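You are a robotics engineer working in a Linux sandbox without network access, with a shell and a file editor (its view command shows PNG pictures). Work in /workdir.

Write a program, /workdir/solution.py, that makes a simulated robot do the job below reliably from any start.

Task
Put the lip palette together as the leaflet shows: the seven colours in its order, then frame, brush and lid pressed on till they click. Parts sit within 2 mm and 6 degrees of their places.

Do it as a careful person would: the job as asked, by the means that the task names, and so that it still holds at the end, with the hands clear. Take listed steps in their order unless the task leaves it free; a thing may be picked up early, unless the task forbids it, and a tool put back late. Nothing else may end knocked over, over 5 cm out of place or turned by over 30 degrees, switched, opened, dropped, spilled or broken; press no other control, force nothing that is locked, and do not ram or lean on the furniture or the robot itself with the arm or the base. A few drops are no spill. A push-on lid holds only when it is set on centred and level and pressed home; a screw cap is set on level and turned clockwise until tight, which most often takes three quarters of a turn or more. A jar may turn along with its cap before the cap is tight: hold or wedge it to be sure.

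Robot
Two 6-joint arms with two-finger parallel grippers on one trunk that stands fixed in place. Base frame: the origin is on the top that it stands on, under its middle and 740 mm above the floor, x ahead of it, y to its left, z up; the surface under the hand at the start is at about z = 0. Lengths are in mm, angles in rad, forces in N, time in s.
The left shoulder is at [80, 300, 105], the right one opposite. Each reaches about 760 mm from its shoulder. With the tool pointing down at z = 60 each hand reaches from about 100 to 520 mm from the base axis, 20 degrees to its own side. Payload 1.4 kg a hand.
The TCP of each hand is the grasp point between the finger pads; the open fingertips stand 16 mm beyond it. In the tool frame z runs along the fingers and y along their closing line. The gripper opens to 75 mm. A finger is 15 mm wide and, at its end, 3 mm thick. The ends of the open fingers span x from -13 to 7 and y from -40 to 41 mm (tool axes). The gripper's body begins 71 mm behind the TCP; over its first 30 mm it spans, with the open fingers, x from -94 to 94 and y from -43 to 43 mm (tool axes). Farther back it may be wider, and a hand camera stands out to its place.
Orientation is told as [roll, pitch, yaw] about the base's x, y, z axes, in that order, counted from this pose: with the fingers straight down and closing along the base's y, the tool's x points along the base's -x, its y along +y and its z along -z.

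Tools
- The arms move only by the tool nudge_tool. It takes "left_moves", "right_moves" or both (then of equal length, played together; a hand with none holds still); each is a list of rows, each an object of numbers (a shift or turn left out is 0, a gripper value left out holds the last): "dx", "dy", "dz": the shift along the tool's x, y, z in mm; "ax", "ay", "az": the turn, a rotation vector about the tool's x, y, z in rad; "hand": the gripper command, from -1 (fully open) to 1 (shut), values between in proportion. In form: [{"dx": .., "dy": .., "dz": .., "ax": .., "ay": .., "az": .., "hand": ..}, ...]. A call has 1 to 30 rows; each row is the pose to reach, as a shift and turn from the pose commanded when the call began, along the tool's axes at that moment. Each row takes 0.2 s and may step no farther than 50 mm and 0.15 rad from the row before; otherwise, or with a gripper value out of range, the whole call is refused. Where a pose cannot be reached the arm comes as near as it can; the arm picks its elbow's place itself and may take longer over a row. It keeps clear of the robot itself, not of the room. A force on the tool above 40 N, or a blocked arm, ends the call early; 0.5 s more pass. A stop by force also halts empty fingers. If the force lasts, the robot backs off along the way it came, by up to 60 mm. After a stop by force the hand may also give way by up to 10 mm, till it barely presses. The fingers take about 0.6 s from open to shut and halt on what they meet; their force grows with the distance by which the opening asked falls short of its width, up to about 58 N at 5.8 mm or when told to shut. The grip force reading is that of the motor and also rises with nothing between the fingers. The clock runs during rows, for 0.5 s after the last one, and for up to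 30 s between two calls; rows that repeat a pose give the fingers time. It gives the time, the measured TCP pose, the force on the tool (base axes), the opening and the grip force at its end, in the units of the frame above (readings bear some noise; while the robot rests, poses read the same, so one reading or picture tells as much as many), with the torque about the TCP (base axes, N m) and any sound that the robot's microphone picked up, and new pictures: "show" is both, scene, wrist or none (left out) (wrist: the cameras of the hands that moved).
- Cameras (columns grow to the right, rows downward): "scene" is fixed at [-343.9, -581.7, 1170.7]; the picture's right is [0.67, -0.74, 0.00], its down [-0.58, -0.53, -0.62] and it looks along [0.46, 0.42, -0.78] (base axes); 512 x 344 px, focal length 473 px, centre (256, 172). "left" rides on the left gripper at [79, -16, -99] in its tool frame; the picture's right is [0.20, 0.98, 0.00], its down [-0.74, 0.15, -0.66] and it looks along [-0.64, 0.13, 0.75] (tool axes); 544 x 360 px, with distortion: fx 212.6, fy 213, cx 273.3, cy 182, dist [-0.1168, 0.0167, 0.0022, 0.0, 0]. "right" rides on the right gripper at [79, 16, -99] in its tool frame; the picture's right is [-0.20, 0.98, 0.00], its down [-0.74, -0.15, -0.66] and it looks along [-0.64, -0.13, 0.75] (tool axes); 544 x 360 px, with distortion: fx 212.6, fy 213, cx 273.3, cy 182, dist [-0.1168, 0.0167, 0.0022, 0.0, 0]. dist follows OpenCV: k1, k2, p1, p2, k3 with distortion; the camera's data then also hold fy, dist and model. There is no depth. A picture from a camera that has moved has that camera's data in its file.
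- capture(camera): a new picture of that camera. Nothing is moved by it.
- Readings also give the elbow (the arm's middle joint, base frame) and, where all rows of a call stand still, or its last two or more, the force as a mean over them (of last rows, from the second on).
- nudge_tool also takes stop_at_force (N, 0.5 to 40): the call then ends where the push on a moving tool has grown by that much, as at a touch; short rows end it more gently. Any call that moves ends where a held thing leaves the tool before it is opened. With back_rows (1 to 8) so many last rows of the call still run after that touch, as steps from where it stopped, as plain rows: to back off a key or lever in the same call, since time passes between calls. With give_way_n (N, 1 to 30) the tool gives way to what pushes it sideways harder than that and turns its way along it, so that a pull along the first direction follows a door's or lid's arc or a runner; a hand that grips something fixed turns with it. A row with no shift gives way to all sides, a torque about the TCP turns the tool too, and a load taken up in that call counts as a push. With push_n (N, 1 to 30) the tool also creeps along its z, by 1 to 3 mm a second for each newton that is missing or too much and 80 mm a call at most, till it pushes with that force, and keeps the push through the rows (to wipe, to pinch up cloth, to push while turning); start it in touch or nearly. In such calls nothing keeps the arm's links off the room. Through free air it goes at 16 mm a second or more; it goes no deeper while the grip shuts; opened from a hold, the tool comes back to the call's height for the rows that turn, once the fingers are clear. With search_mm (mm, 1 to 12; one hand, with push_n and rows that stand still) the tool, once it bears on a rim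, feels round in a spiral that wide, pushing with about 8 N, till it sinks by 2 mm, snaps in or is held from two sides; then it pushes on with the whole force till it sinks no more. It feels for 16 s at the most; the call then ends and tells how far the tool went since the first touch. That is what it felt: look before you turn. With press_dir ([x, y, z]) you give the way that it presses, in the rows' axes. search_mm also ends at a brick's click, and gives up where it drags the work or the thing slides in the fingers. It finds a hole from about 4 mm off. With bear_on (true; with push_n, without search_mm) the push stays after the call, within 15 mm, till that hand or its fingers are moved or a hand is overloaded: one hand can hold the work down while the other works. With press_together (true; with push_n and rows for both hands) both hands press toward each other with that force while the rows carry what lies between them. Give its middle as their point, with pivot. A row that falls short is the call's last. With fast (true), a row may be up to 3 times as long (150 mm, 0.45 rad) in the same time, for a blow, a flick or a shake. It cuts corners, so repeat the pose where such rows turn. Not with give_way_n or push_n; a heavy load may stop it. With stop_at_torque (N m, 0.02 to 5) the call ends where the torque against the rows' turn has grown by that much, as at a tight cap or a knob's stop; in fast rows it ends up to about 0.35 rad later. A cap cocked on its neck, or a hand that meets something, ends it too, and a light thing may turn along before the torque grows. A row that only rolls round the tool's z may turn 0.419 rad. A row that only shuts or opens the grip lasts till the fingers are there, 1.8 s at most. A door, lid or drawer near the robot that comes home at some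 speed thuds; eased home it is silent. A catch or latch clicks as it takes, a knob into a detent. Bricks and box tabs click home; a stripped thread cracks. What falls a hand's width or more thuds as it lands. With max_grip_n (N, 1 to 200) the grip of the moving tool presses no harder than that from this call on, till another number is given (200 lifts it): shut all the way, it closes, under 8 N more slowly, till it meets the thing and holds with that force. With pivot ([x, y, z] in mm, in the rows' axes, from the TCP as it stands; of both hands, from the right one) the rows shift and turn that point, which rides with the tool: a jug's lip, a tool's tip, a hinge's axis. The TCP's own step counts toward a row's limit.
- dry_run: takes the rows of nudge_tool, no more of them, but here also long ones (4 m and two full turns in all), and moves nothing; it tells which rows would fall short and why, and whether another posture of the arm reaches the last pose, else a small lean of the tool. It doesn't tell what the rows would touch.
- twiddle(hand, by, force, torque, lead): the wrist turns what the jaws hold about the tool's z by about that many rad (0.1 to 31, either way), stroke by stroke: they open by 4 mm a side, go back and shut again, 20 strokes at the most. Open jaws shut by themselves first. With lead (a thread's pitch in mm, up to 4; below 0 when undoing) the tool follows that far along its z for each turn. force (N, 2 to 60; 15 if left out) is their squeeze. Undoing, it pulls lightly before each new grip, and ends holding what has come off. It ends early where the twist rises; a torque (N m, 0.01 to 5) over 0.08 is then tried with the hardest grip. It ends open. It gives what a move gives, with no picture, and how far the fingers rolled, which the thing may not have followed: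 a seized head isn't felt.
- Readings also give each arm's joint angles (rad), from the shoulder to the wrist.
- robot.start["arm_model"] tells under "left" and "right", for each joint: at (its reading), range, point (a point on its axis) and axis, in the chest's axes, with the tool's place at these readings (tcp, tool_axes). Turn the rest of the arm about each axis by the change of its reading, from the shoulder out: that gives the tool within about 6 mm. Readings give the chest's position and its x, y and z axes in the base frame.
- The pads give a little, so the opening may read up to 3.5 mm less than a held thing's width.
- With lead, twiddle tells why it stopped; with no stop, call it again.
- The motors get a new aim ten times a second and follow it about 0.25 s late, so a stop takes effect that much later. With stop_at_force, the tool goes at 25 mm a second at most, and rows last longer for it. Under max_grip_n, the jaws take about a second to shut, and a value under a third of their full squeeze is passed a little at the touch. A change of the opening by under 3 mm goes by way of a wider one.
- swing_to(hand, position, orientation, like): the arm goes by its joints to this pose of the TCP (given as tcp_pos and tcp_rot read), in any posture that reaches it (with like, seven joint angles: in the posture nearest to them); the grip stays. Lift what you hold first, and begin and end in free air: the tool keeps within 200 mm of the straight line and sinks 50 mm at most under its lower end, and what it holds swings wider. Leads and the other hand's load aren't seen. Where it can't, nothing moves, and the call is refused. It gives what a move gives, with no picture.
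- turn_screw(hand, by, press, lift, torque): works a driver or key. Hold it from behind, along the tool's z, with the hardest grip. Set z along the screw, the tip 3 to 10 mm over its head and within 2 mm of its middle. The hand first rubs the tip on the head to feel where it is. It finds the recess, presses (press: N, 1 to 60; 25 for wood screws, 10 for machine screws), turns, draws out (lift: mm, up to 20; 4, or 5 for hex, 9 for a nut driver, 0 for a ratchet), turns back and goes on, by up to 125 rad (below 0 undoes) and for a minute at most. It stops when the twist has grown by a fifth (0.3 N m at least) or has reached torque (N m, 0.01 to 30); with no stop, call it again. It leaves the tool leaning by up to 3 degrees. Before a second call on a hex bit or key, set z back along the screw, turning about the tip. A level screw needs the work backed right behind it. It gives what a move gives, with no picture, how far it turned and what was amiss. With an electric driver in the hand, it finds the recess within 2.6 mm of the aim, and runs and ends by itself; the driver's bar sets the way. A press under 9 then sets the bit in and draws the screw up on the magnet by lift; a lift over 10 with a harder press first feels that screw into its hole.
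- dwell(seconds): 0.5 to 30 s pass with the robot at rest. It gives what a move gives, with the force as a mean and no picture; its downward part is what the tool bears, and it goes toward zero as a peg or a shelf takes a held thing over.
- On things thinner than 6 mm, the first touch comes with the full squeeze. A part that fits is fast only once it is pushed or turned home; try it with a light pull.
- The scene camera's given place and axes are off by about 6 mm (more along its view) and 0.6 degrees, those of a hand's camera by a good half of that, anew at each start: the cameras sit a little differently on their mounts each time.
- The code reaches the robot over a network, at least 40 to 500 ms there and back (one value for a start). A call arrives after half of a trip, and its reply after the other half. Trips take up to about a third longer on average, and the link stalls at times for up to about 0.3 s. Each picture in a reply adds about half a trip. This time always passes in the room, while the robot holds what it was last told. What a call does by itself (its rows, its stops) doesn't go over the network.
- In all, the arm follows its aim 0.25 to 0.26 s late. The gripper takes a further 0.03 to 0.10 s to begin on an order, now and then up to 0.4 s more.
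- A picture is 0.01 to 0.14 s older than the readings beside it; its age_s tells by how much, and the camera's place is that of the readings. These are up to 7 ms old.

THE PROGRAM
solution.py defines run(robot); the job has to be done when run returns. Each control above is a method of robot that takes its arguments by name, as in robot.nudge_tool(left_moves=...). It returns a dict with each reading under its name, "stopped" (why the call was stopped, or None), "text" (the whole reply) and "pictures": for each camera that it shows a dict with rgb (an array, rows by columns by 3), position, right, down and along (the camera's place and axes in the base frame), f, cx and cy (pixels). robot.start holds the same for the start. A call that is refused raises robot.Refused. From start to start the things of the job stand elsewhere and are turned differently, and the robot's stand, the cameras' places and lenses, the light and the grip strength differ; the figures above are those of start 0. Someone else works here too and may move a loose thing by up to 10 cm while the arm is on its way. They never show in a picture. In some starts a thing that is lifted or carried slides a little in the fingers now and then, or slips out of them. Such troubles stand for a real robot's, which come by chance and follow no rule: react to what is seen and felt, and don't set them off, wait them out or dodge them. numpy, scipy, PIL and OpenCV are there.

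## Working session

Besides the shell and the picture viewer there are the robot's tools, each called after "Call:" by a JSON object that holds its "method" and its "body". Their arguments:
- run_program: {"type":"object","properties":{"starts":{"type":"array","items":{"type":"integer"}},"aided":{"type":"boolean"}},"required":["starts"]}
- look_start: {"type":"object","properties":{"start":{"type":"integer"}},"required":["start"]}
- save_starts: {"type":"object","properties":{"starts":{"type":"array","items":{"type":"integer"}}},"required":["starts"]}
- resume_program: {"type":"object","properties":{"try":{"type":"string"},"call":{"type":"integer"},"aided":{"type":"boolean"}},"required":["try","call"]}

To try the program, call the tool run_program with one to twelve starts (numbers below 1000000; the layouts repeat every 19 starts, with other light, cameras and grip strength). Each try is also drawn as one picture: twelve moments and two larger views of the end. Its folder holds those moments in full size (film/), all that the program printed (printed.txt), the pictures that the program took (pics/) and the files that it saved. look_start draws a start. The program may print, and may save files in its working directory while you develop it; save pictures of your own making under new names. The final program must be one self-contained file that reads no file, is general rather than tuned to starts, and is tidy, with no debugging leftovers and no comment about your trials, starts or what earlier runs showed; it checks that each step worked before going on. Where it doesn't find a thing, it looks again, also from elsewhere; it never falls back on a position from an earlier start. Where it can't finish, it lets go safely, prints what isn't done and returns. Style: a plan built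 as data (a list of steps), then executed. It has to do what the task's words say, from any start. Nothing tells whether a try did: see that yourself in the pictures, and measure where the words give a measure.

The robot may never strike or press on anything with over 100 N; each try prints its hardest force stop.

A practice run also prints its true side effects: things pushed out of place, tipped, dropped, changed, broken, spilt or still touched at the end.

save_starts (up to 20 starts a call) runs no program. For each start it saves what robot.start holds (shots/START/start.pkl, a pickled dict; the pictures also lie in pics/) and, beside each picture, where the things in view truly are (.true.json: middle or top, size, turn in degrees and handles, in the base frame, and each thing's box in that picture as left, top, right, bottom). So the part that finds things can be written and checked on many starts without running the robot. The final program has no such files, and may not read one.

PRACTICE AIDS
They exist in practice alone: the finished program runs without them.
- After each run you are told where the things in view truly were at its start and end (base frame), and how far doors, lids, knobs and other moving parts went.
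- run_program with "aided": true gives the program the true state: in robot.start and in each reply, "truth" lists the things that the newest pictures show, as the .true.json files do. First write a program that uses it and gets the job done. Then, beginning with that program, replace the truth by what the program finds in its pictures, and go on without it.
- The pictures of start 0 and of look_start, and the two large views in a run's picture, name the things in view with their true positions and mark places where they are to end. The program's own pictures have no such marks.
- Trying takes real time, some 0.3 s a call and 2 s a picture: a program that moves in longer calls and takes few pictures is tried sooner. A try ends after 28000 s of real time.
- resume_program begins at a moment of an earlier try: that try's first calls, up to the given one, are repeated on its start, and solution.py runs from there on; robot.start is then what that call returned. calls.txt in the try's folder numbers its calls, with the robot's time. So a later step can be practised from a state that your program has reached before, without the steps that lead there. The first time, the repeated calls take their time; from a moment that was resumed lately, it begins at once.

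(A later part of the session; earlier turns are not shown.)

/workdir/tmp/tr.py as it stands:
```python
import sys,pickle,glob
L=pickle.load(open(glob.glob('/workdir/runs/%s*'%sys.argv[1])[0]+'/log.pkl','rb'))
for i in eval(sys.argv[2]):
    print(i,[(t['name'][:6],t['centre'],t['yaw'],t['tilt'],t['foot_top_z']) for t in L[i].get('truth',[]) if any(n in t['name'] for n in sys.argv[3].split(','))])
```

View /workdir/tmp/a.png

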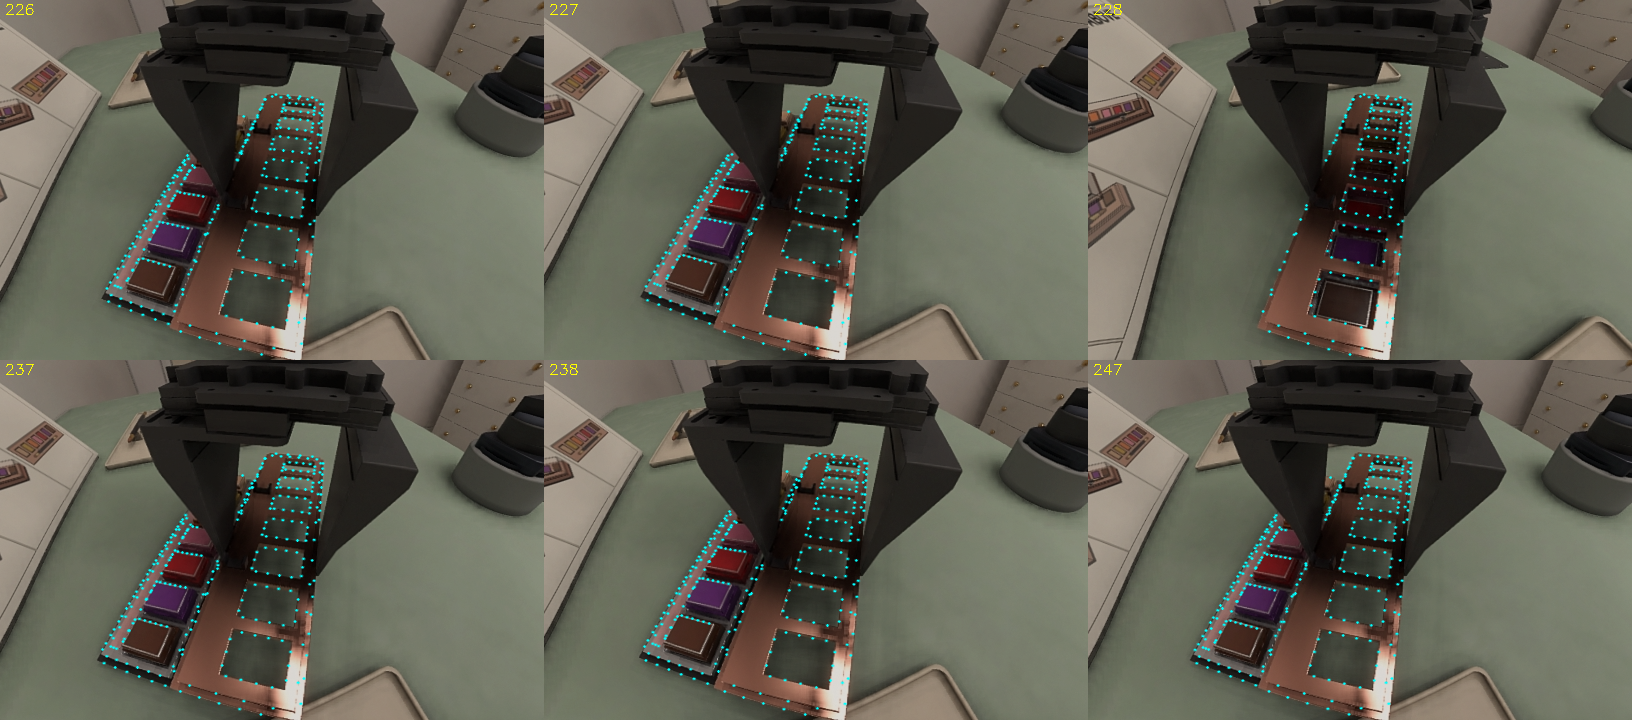

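```bash
cd /workdir && python3 tmp/tr.py 028_start41 "[90,177,215]" pan,case,frame; awk '/FAULT gold/,/== step 4/' runs/028_start41/out.txt | cut -c1-200 | grep -v " sw " | awk 'NR<24 || NR>42'; awk '/FAULT frame/,/does not click/' runs/028_start41/out.txt | cut -c1-170 | sed -n '26,42p'
```

```text
90 [('palett', [315.0, 170.0, 5.0], -90.0, 0, [0.0, 9.0]), ('beige ', [321.0, 251.0, 12.0], -90.0, 0, [5.0, 19.0]), ('gold c', [322.0, 226.0, 12.0], 90.0, 180, [5.0, 19.0]), ('orange', [462.0, 151.0, 7.0], 133.0, 0, [0.0, 14.0]), ('red co', [400.0, 255.0, 7.0], 46.0, 0, [0.0, 14.0]), ('purple', [115.0, 447.0, 7.0], -149.0, 0, [0.0, 14.0]), ('brown ', [92.0, 527.0, 7.0], 77.0, 0, [0.0, 14.0]), ('palett', [283.0, -83.0, 15.0], -90.0, 0, [5.0, 25.0])]
177 [('palett', [315.0, 170.0, 5.0], -90.0, 0, [0.0, 9.0]), ('beige ', [321.0, 251.0, 12.0], -90.0, 0, [5.0, 19.0]), ('gold c', [321.0, 226.0, 12.0], 90.0, 180, [5.0, 19.0]), ('orange', [322.0, 197.0, 12.0], -91.0, 0, [5.0, 19.0]), ('pink c', [321.0, 170.0, 12.0], -90.0, 0, [5.0, 19.0]), ('red co', [321.0, 144.0, 12.0], 90.0, 180, [5.0, 19.0]), ('purple', [321.0, 116.0, 12.0], 90.0, 0, [5.0, 19.0]), ('brown ', [321.0, 90.0, 12.0], -90.0, 0, [5.0, 19.0]), ('palett', [283.0, -83.0, 15.0], -90.0, 0, [5.0, 25.0])]
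215 [('palett', [315.0, 170.0, 5.0], -90.0, 0, [0.0, 9.0]), ('beige ', [321.0, 251.0, 12.0], -90.0, 0, [5.0, 19.0]), ('gold c', [323.0, 226.0, 12.0], 90.0, 180, [5.0, 19.0]), ('orange', [322.0, 197.0, 12.0], -91.0, 0, [5.0, 19.0]), ('pink c', [321.0, 170.0, 12.0], -90.0, 0, [5.0, 19.0]), ('red co', [322.0, 144.0, 12.0], 90.0, 180, [5.0, 19.0]), ('purple', [321.0, 116.0, 12.0], 90.0, 0, [5.0, 19.0]), ('brown ', [321.0, 90.0, 12.0], -90.0, 0, [5.0, 19.0]), ('palett', [314.0, 170.0, 34.0], -90.0, 1, [23.0, 45.0])]
   FAULT gold 0.5
41 l nu [279.3 230.   51.1] Fz0 w38  | T [272 221   0] -175 t180 inC [-51. -43.] dC [-8.1  7.8 30.8] -57.0
42 l nu [279.9 229.6  51. ] Fz-1 w0  | T [272 221   0] -175 t180 inC [-51. -43.] dC [-7.8  8.3 30.7] -57.0
>> lay: injected slip
43 l nu [279.9 229.6  51. ] Fz0 w0  | T [272 221   0] -175 t180 inC [-51. -43.]
44 l nu [279.8 229.3  51. ] Fz-1 w14  | T [272 221   0] -175 t180 inC [-51. -43.]
45 l nu [279.6 229.2  84.3] Fz-2 w14  | T [272 221   0] -175 t180 inC [-51. -43.]
46 l nu [280.1 229.1  84.4] Fz-1 w14  | T [272 221   0] -175 t180 inC [-51. -43.]
   ADOPT gold v 48 q0.81 n47 m24 None -> [273.8 221.1   0. ] 5.0 [272.0, 221.0, 7.0] -175.0
48 l nuP [256.6 237.  120.7] Fz1 w14  cas:0.56/225 | T [272 221   0] -175 t180 inC [-51. -43.] dC [ 0.3  2.1 -0.1] 0.2
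   PICK gold left lean 0.12 o 45.0 at [-1.1  0.  21.5]
49 l nuP [266.3 220.8  66.5] Fz0 w74  cas:0.59/226 gol:0.68/40 | T [272 221   0] -175 t180 inC [-51. -43.] dC [-0.3  1.9 -0.1] -0.1
50 l nuP [270.4 221.2  37.3] Fz1 w45  cas:0.58/174 gol:0.67/40 | T [272 221   0] -175 t180 inC [-51. -43.] dC [-0.5  1.7 -0.1] -0.4
51 l nu [272.5 221.4  21.7] Fz-1 w45  | T [272 221   0] -175 t180 inC [-51. -43.] dC [-0.5  1.7 -0.1] -0.4
52 l nu [272.4 221.   21.7] Fz1 w29  | T [272 221   0] -176 t180 inC [-51. -43.] dC [-0.1  1.7 -0.1] 0.5
53 l nuP [269.9 220.4  47.5] Fz-1 w29  gol:0.42/47 cas:0.60/167 | T [269 221  26] -176 t180 inC [-51. -46.] dC [-0.2  2.2 -0.3] 0.7
54 l nu [319.7 224.5  51.1] Fz-1 w29  | T [320 226  29] 90 t179 inC [-56.   5.] dC [2.  0.5 0.4] 0.2
55 l nuP [319.5 224.4  51.3] Fz0 w29  gol:0.39/47 cas:0.67/131 | T [320 226  30] 90 t180 inC [-56.   5.] dC [ 2.2  0.6 -0.4] 0.0
56 l nuP [320.  224.9  35.1] Fz-1 w29  gol:0.38/47 ~gol:0.50/42/m79 SLID[ 0.2 -0.3  8.4  0.1  0.   0. ] cas:0.68/131 | T [320 226  13] 89 t179 inC [-56.   5.] dC [2.  0.5 8.8] 0.9
57 l nu [320.7 224.7  26.2] Fz8 w29  OVER7.9 | T [321 225   5] 90 t179 inC [-55.   6.] dC [1.  0.5 7.9] 0.2
58 l nu [320.8 225.   25.7] Fz11 w29  OVER7.3 | T [321 225   5] 90 t179 inC [-55.   6.] dC [0.8 0.7 7.3] 0.3
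59 l nuP [320.5 224.8  27.3] Fz1 w29  !gol:0.38/39 ~gol:0.45/39/m36 SLID[ 0.   0.1  6.   0.1  0.1 -0.1] cas:0.69/127 | T [321 226   5] 90 t179 inC [-56.   6.] dC [ 2.2 -0.1 14.8] -0.1
60 l nu [320.  225.1  25.2] Fz13 w29  OVER12.9 | T [321 226   5] 90 t179 inC [-56.   6.] dC [ 1.7 -0.2 12.9] 0.3
78 l nu [379.  360.4  50.1] Fz-0 w57  | T [380 362   5] 135 t180 d [-0.1 -1.   0. ] 0.2
79 l nu [375.5 361.8  81.3] Fz-1 w57  | T [380 362   5] 135 t180 d [-0.1 -1.   0. ] 0.2
   PICK gold left lean 0.00 o 45.0 at [ 0.8  0.  20.8]
80 l nuP [380.2 360.3  70.1] Fz1 w75  cas:0.58/244 gol:0.78/47 | T [380 362   5] 135 t180 d [ 0.2 -1.1  0. ] -0.1
81 l nuP [380.7 360.6  41.2] Fz0 w45  cas:0.60/244 gol:0.73/40 | T [380 362   5] 135 t180 d [ 0.2 -1.1  0. ] 0.1
82 l nu [380.8 360.2  25.1] Fz-0 w45  | T [380 362   5] 135 t180 d [ 0.2 -1.1  0. ] 0.1
83 l nu [380.5 360.2  25.1] Fz-0 w29  | T [380 362   5] 135 t180 d [-0.1 -1.4  0. ] 0.2
84 l nuP [380.7 361.   50.7] Fz1 w29  gol:0.50/47 cas:0.58/244 | T [380 362  30] 135 t180 d [-0.  -0.9  0.4] 0.4
85 l nuP [320.8 224.   48.4] Fz0 w29  gol:0.47/47 cas:0.65/141 | T [321 226  29] 90 t180 inC [-56.   6.] dC [ 1.7  0.2 -0.2] -0.2
86 l nuP [319.7 224.2  33.8] Fz-2 w29  !gol:0.37/47 cas:0.64/128 | T [321 227  13] 90 t179 inC [-57.   6.] dC [ 1.5 -0.3  0.9] 0.1
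87 l nu [320.5 222.9  25.3] Fz3 w29  OVER0.7 OVER0.7 | T [322 226   5] 90 t179 inC [-56.   7.]
88 l nu [322.8 222.8  25.5] Fz2 w42  | T [322 226   5] 90 t180 inC [-56.   7.]
89 l nuP [322.7 223.2  52.9] Fz-0 w42  cas:0.61/179 | T [322 226   5] 90 t180 inC [-56.   7.]
== step 4 ('lay', 2) after call 89 t786 
203 l nuP [179.2  57.5  63.4] Fz-1 w75  cas:0.55/106 fra:0.65/182 | T [180  35   0] -90 t0 d [0.3 0.8 0.1] 0.3
204 l nuP [180.   57.   37.2] Fz-0 w75  cas:0.55/94 fra:0.65/182 | T [180  35   0] -90 t0 d [0.3 0.9 0.2] 0.2
205 l nu [180.7  57.7  19. ] Fz-1 w75  | T [180  35   0] -90 t0 d [0.3 0.9 0.2] 0.2
206 l nu [180.6  57.6  19.3] Fz0 w57  | T [181  35   0] -90 t0 d [-0.3  0.9  0.2] 0.4
207 l nuP [180.2  57.   44.8] Fz-1 w57  fra:0.68/164 cas:0.52/98 | T [181  34  26] -90 t0 d [-0.5  1.5  0.2] 0.1
208 l nuP [247.2 192.9  49.3] Fz0 w57  fra:0.67/164 cas:0.61/104 | T [247 170  29] -90 t1 inC [  0. -68.] dC [-0.1  0.5  0.9] 0.2
209 l nuP [246.6 192.9  43.3] Fz0 w57  fra:0.65/164 cas:0.62/101 | T [248 171  23] -90 t1 inC [ -1. -67.] dC [ 0.3 -0.   1.4] 0.1
210 l nuP [313.3 192.6  42.6] Fz-0 w57  fra:0.65/164 | T [314 170  23] -90 t1 inC [ 0. -1.] dC [-0.3 -0.1  0.8] 0.1
211 l nu [314.3 193.2  27.3] Fz4 w57  | T [315 171   7] -90 t2 inC [-1.  0.] dC [0.2 0.3 1.6] 0.1
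212 l nu [314.5 193.   27. ] Fz8 w57  | T [315 171   7] -90 t2 inC [-1.  0.] dC [0.4 0.6 1.2] 0.2
213 l nu [314.8 193.2  26.5] Fz13 w57  | T [315 171   7] -90 t2 inC [-1.  0.] dC [0.1 1.  0.7] 0.1
214 l nu [314.7 193.   25.9] Fz17 w57  | T [316 171   7] -90 t2 inC [-1.  1.] dC [ 0.2 -0.1  0. ] 0.0
215 l nu [314.  192.8  42.4] Fz-0 w57  | T [314 170  23] -90 t1 inC [ 0. -1.] dC [-0.4  0.7  0.7] -0.2
216 l nuP [246.3 192.5  49.2] Fz-0 w57  fra:0.67/163 cas:0.60/94 | T [247 170  30] -90 t1 inC [  0. -68.] dC [0.1 0.1 0.5] -0.1
217 l nuP [246.4 192.2  42.8] Fz1 w57  fra:0.67/164 cas:0.60/100 | T [247 170  24] -90 t1 inC [  0. -68.] dC [0.1 0.  0.1] -0.1
218 l nuP [313.9 192.6  43. ] Fz0 w57  fra:0.65/164 | T [314 170  23] -90 t1 inC [ 0. -1.] dC [-0.4  0.6  1.3] -0.0
219 l nu [313.8 193.   27.3] Fz4 w57  | T [315 171   8] -90 t2 inC [-1.  0.] dC [ 0.2 -0.3  0.7] -0.1
```

```bash
cd /workdir && grep -B9 -A12 "held thing left" runs/028_start69/out.txt | cut -c1-220 | head -34; echo; awk '/FAULT beige/,/== step 3/' runs/028_start58/out.txt | grep -v " nu \| sw " | grep -v "nuP.*w[0-9]*  \(cas:[^ ]* \)*|" | cut -c1-200;  awk '/== step 9/,/== step 10/' runs/028_start58/out.txt | grep -v " nu \| sw " | grep -v "nuP.*w[0-9]*  \(cas:[^ ]* \)*|"| cut -c1-200
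```

```text
249 r nuP [359.6  40.3  53.1] Fz1 w71  cas:0.54/128 lid:0.87/88 | T [379  40   0] -180 t0 inC [-33.6 -94.4] dC [ 0.2 -1.  -1.1] 0.2
   PICK lid right lean 0.00 o 73.0 at [-21.2   0.   19.5]
250 r nuP [358.5  37.3  63.1] Fz-1 w75  cas:0.54/127 lid:0.86/88 | T [379  40   0] -180 t0 inC [-33.6 -94.4] dC [ 0.2 -0.8 -1.3] 0.2
251 r nuP [358.5  38.6  35.8] Fz-1 w75  cas:0.54/123 lid:0.84/92 | T [379  40   0] -180 t0 inC [-33.6 -94.4] dC [ 0.2 -0.7 -1.5] 0.2
252 r nu [359.8  36.9  19.8] Fz0 w75  | T [379  40   0] -180 t0 inC [-33.6 -94.4] dC [ 0.2 -0.7 -1.5] 0.2
253 r nu [359.7  37.8  20.2] Fz0 w58  | T [379  40   0] -179 t0 inC [-33.6 -94.4] dC [ 0.2 -0.9 -1.5] -0.8
254 r nuP [359.7  37.7  45.8] Fz-0 w58  lid:0.82/79 cas:0.53/132 | T [379  41  25] -179 t0 inC [-33.5 -95.4] dC [ 0.2  0.2 -1.3] -0.6
255 r nuP [322.1  17.3  60.7] Fz-1 w58  lid:0.74/80 cas:0.59/128 | T [342  17  40] 171 t0 inC [ -0.7 -65.9] dC [ 0.3 -0.3 -0.2] 0.0
256 r nuP [321.2  17.8  53.7] Fz-1 w58  lid:0.69/79 SLID[ 0.  -0.   1.1 -0.   0.4  0.1] cas:0.58/110 | T [341  17  34] 171 t0 inC [  0.3 -65.8] dC [ 0.2 -0.4 -0.1] -0.1
257 r nuP [309.7 -47.4  53.6] Fz2 w12 STOP stopped in row 11 (right hand): the held thing left the tool; the commanded pose is now the measured one | T [332 -15   0] 177 t19 inC [  4.2 -32.8] dC [-2.4 32.4 34.2] -5.9
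>> press_on: the right arm did not get there: stopped in row 11 (right hand): the held thing left the tool; the commanded pose is now the measured one
258 r nu [309.  -48.8  53.1] Fz-1 w0  | T [332 -15   0] 177 t19 inC [  4.2 -32.8]
259 r nu [309.5 -48.9  53.1] Fz-1 w14  | T [332 -15   0] 177 t19 inC [  4.2 -32.8]
260 r nu [308.  -51.3  85.2] Fz-1 w14  | T [332 -15   0] 177 t19 inC [  4.2 -32.8]
261 r nu [307.6 -51.   85.6] Fz-1 w14  | T [332 -15   0] 177 t19 inC [  4.2 -32.8]
262 r sw [309.1 -50.4  86.7] Fz-1 w14  | T [332 -15   0] 177 t19 inC [  4.2 -32.8]
263 r nuP [311.  -69.5 119.8] Fz1 w14  cas:0.56/166 | T [332 -15   0] 177 t19 inC [  4.2 -32.8]
264 r nuP [332.2 -79.7 120.1] Fz1 w14  cas:0.64/184 | T [332 -15   0] 177 t19 inC [  4.2 -32.8]
265 r nu [295.6 -62.7 120.1] Fz0 w14  | T [332 -15   0] 177 t19 inC [  4.2 -32.8]
266 r nuP [302.9 -47.2 120.5] Fz-1 w14  cas:0.51/161 | T [332 -15   0] 177 t19 inC [  4.2 -32.8]
267 r nu [ 293.8 -538.9  127.5] Fz-0 w14  | T [332 -15   0] 177 t19 inC [  4.2 -32.8]
268 r nu [ 210.5 -588.4  129.4] Fz-1 w14  | T [332 -15   0] 177 t19 inC [  4.2 -32.8]
269 l nu [345.6 119.6 123.1] Fz-0 w42  | T [332 -15   0] 177 t19 inC [  4.2 -32.8]

   FAULT beige 0.3
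>> lay: injected slip
   ADOPT beige v 43 q0.60 n21 m4 None -> [237.4 144.3   5.1] -1.0 [378.0, 79.0, 11.0] -18.0
   PICK beige left lean 0.12 o 45.0 at [ 2.6  0.  21.3]
47 l nuP [246.7 143.9  70.9] Fz1 w75  cas:0.50/142 !bei:0.31/47/c12 | T [378  79   0] -18 t90 inC [-97.8 -37.8]
>> lay: the beige is not where it was
79 r nuP [ 329.7 -399.8  129.8] Fz1 w75  !lea:0.40/23 | T [378  79   0] -18 t90 inC [-97.8 -37.8]
   ADOPT beige v 80 q0.52 n18 m3 None -> [ 245.7 -318.9    5. ] 100.0 [378.0, 79.0, 11.0] -18.0
>> lay: no hand can take the beige
   ADOPT beige v 90 q0.53 n40 m9 None -> [380.6  75.4   0. ] -22.0 [378.0, 79.0, 11.0] -18.0
   PICK beige left lean 0.12 o 45.0 at [-1.1  0.  21.5]
91 l nuP [373.9  78.2  65.7] Fz0 w75  cas:0.47/219 bei:0.52/35 | T [378  79   0] -18 t90 inC [-97.8 -37.8] dC [ 0.6  3.9 -0.3] -1.4
92 l nuP [377.8  77.1  36.6] Fz1 w46  cas:0.54/197 bei:0.45/35 | T [378  79   0] -18 t90 inC [-97.8 -37.8] dC [ 0.6  4.2 -0.3] 0.0
95 l nuP [376.4  78.   47.1] Fz-0 w29  bei:0.39/44 SLID[ 0.4  0.5  1.3 -0.7 -0.1  0. ] cas:0.55/197 | T [376  80  26] 165 t90 inC [-98.3 -40. ] dC [-1.6  4.1 -0.3] -2.8
   SETDOWN [340.  80.   0.]
96 l nuP [337.2  79.2  43.7] Fz-0 w29  cas:0.58/203 !bei:0.38/45 | T [336  81  22] 103 t90 inC [-89.5 -79. ] dC [-2.6  4.4  0.4] 77.1
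99 l nuP [337.8  78.9  47.7] Fz-2 w42  cas:0.57/206 bei:0.54/40 | T [336  80   0] 1 t90 inC [-88.6 -78.8] dC [-2.5  4.  -0.7] -0.8
   PICK beige left lean 0.00 o 45.0 at [ 0.8  0.  20.8]
100 l nuP [340.2  80.3  65.1] Fz-1 w75  cas:0.50/219 bei:0.46/47 | T [336  80   0] 1 t90 inC [-88.6 -78.8] dC [-1.9  3.4 -0.7] -0.8
101 l nuP [338.7  80.8  37.7] Fz-0 w46  cas:0.55/200 bei:0.49/40 | T [336  80   0] 1 t90 inC [-88.6 -78.8] dC [-1.9  3.4 -0.7] -0.8
104 l nuP [339.3  79.5  46.2] Fz-0 w29  bei:0.47/46 cas:0.55/197 | T [337  81  25] 110 t90 inC [-89.8 -78. ] dC [-1.5  3.1 -0.8] 70.7
106 l nuP [413.4  50.6  49.7] Fz-1 w29  bei:0.46/46 cas:0.65/114 | T [416  56  28] 155 t90 inC [-84.6   4.7] dC [ 3.4 -0.3 -0.3] -78.9
107 l nuP [414.2  51.5  34.9] Fz-0 w29  bei:0.47/47 cas:0.61/99 | T [417  56  14] 149 t90 inC [-84.9   5.6] dC [ 3.4 -0.5 -0. ] -73.2
== step 3 ('lay', 1) after call 110 t1012 
== step 9 ('check_pans',) after call 244 t1814 
245 r nuP [332.2 -79.9 117.9] Fz0 w42  cas:0.58/148 
246 r nuP [342.7 -94.5 120.2] Fz-1 w42  cas:0.68/147 
248 r nuP [319.9 -65.6 120.7] Fz-1 w42  cas:0.53/186 
>> check_pans: the beige pan does not sit in its well
   ADOPT beige v 254 q0.65 n30 m10 None -> [423.3  51.3   6. ] 75.0 [418.0, 56.0, 16.0] -103.0
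   PICK beige left lean 0.00 o 45.0 at [-0.8  0.  20.8]
   ADOPT beige v 256 q0.67 n39 m13 [423.3  51.3   6. ] -> [416.9  49.8   6.6] 72.0 [418.0, 56.0, 16.0] -103.0
256 l nuP [424.4  52.4  72. ] Fz-2 w75  cas:0.62/198 !bei:0.57/47/c36 | T [418  56   5] -103 t90 inC [-85.1   6.6] dC [3.5 1.7 1.4] -4.4
257 l nuP [419.   49.8  43.7] Fz-1 w45  cas:0.61/143 bei:0.75/20/c24 | T [418  56   5] -103 t90 inC [-85.1   6.6] dC [4.  1.8 0.4] -4.3
260 l nuP [419.5  50.   53.3] Fz2 w29  bei:0.51/44 SLID[ 4.1 -0.3  7.5  0.  -1.6 -0.2] cas:0.65/133 | T [421  55  31] 168 t90 inC [-86.   8.] dC [0.5 1.2 8.9] 83.5
   SETDOWN [340.  40.   0.]
262 l nuP [344.2  38.6  37.9] Fz0 w29  cas:0.55/115 bei:0.53/44 SLID[ 0.6 -0.   0.8  0.2  1.2  0.2] | T [343  42  17] -175 t89 inC [-53.3 -64. ] dC [-0.5  0.7  7.3] -28.1
265 l nuP [344.3  35.7  41.5] Fz0 w42  cas:0.57/122 bei:0.44/39 | T [343  41   0] -21 t90 inC [-52.3 -63.7] dC [-0.   4.3 -0.5] -2.1
   PICK beige left lean 0.00 o 45.0 at [-0.8  0.  20.8]
266 l nuP [344.3  37.8  65.3] Fz0 w75  cas:0.57/163 bei:0.47/47 | T [343  41   0] -21 t90 inC [-52.3 -63.7] dC [-0.1  3.9 -0.5] -1.8
267 l nuP [344.3  38.3  37.1] Fz0 w47  cas:0.58/118 bei:0.42/40 | T [343  41   0] -21 t90 inC [-52.3 -63.7] dC [-0.   4.1 -0.5] -1.7
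270 l nuP [344.   37.8  47.2] Fz-1 w29  bei:0.44/47 cas:0.54/117 | T [342  41  25] 143 t90 inC [-52.  -64.7] dC [0.2 4.7 0.4] 14.6
272 l nuP [414.6  50.8  50. ] Fz-1 w29  bei:0.53/47 cas:0.65/110 | T [415  48  27] 152 t90 inC [-77.7   4. ] dC [-2.9 -0.3  1.2] -77.0
273 l nuP [414.5  49.9  34.9] Fz-1 w29  bei:0.57/47 cas:0.66/105 | T [417  49  13] 174 t90 inC [-79.2   5.7] dC [-1.8 -0.3  1. ] 81.2
276 l nuP [415.1  50.2  34.7] Fz-1 w29  bei:0.58/47 cas:0.67/104 | T [417  48  13] 169 t90 inC [-78.2   6. ] dC [-2.3 -0.5  0.5] 86.0
== step 10 ('press_on', 'frame') after call 286 t2004 
```

```bash
cd /workdir && wc -l src/*.py && cat build.sh mk.sh
```

```text
  111 src/00_head.py
  217 src/10_shapes.py
  207 src/20_view.py
  101 src/25_search.py
   96 src/30_arm.py
  144 src/40_world.py
  159 src/50_plan.py
  214 src/55_eyes.py
  170 src/60_rig.py
  379 src/70_job.py
 1798 total
#!/bin/bash
cd /workdir; python3 - "$@" <<'P'
import glob,sys
s='\n\n'.join(open(f).read() for f in sorted(glob.glob('src/*.py')))
open('core.py','w').write(s)
if len(sys.argv)>1: s+='\n\n'+open(sys.argv[1]).read()
open('solution.py','w').write(s)
P
#!/bin/bash
# mk.sh ["('run',step)"] ["skip set"] -> debug build
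cd /workdir; (cat dbg.py; echo "RESUME=${1:-None};SKIP=${2:-()};INJECT=${INJECT:-0}") > tmp/e.py; ./build.sh tmp/e.py
```

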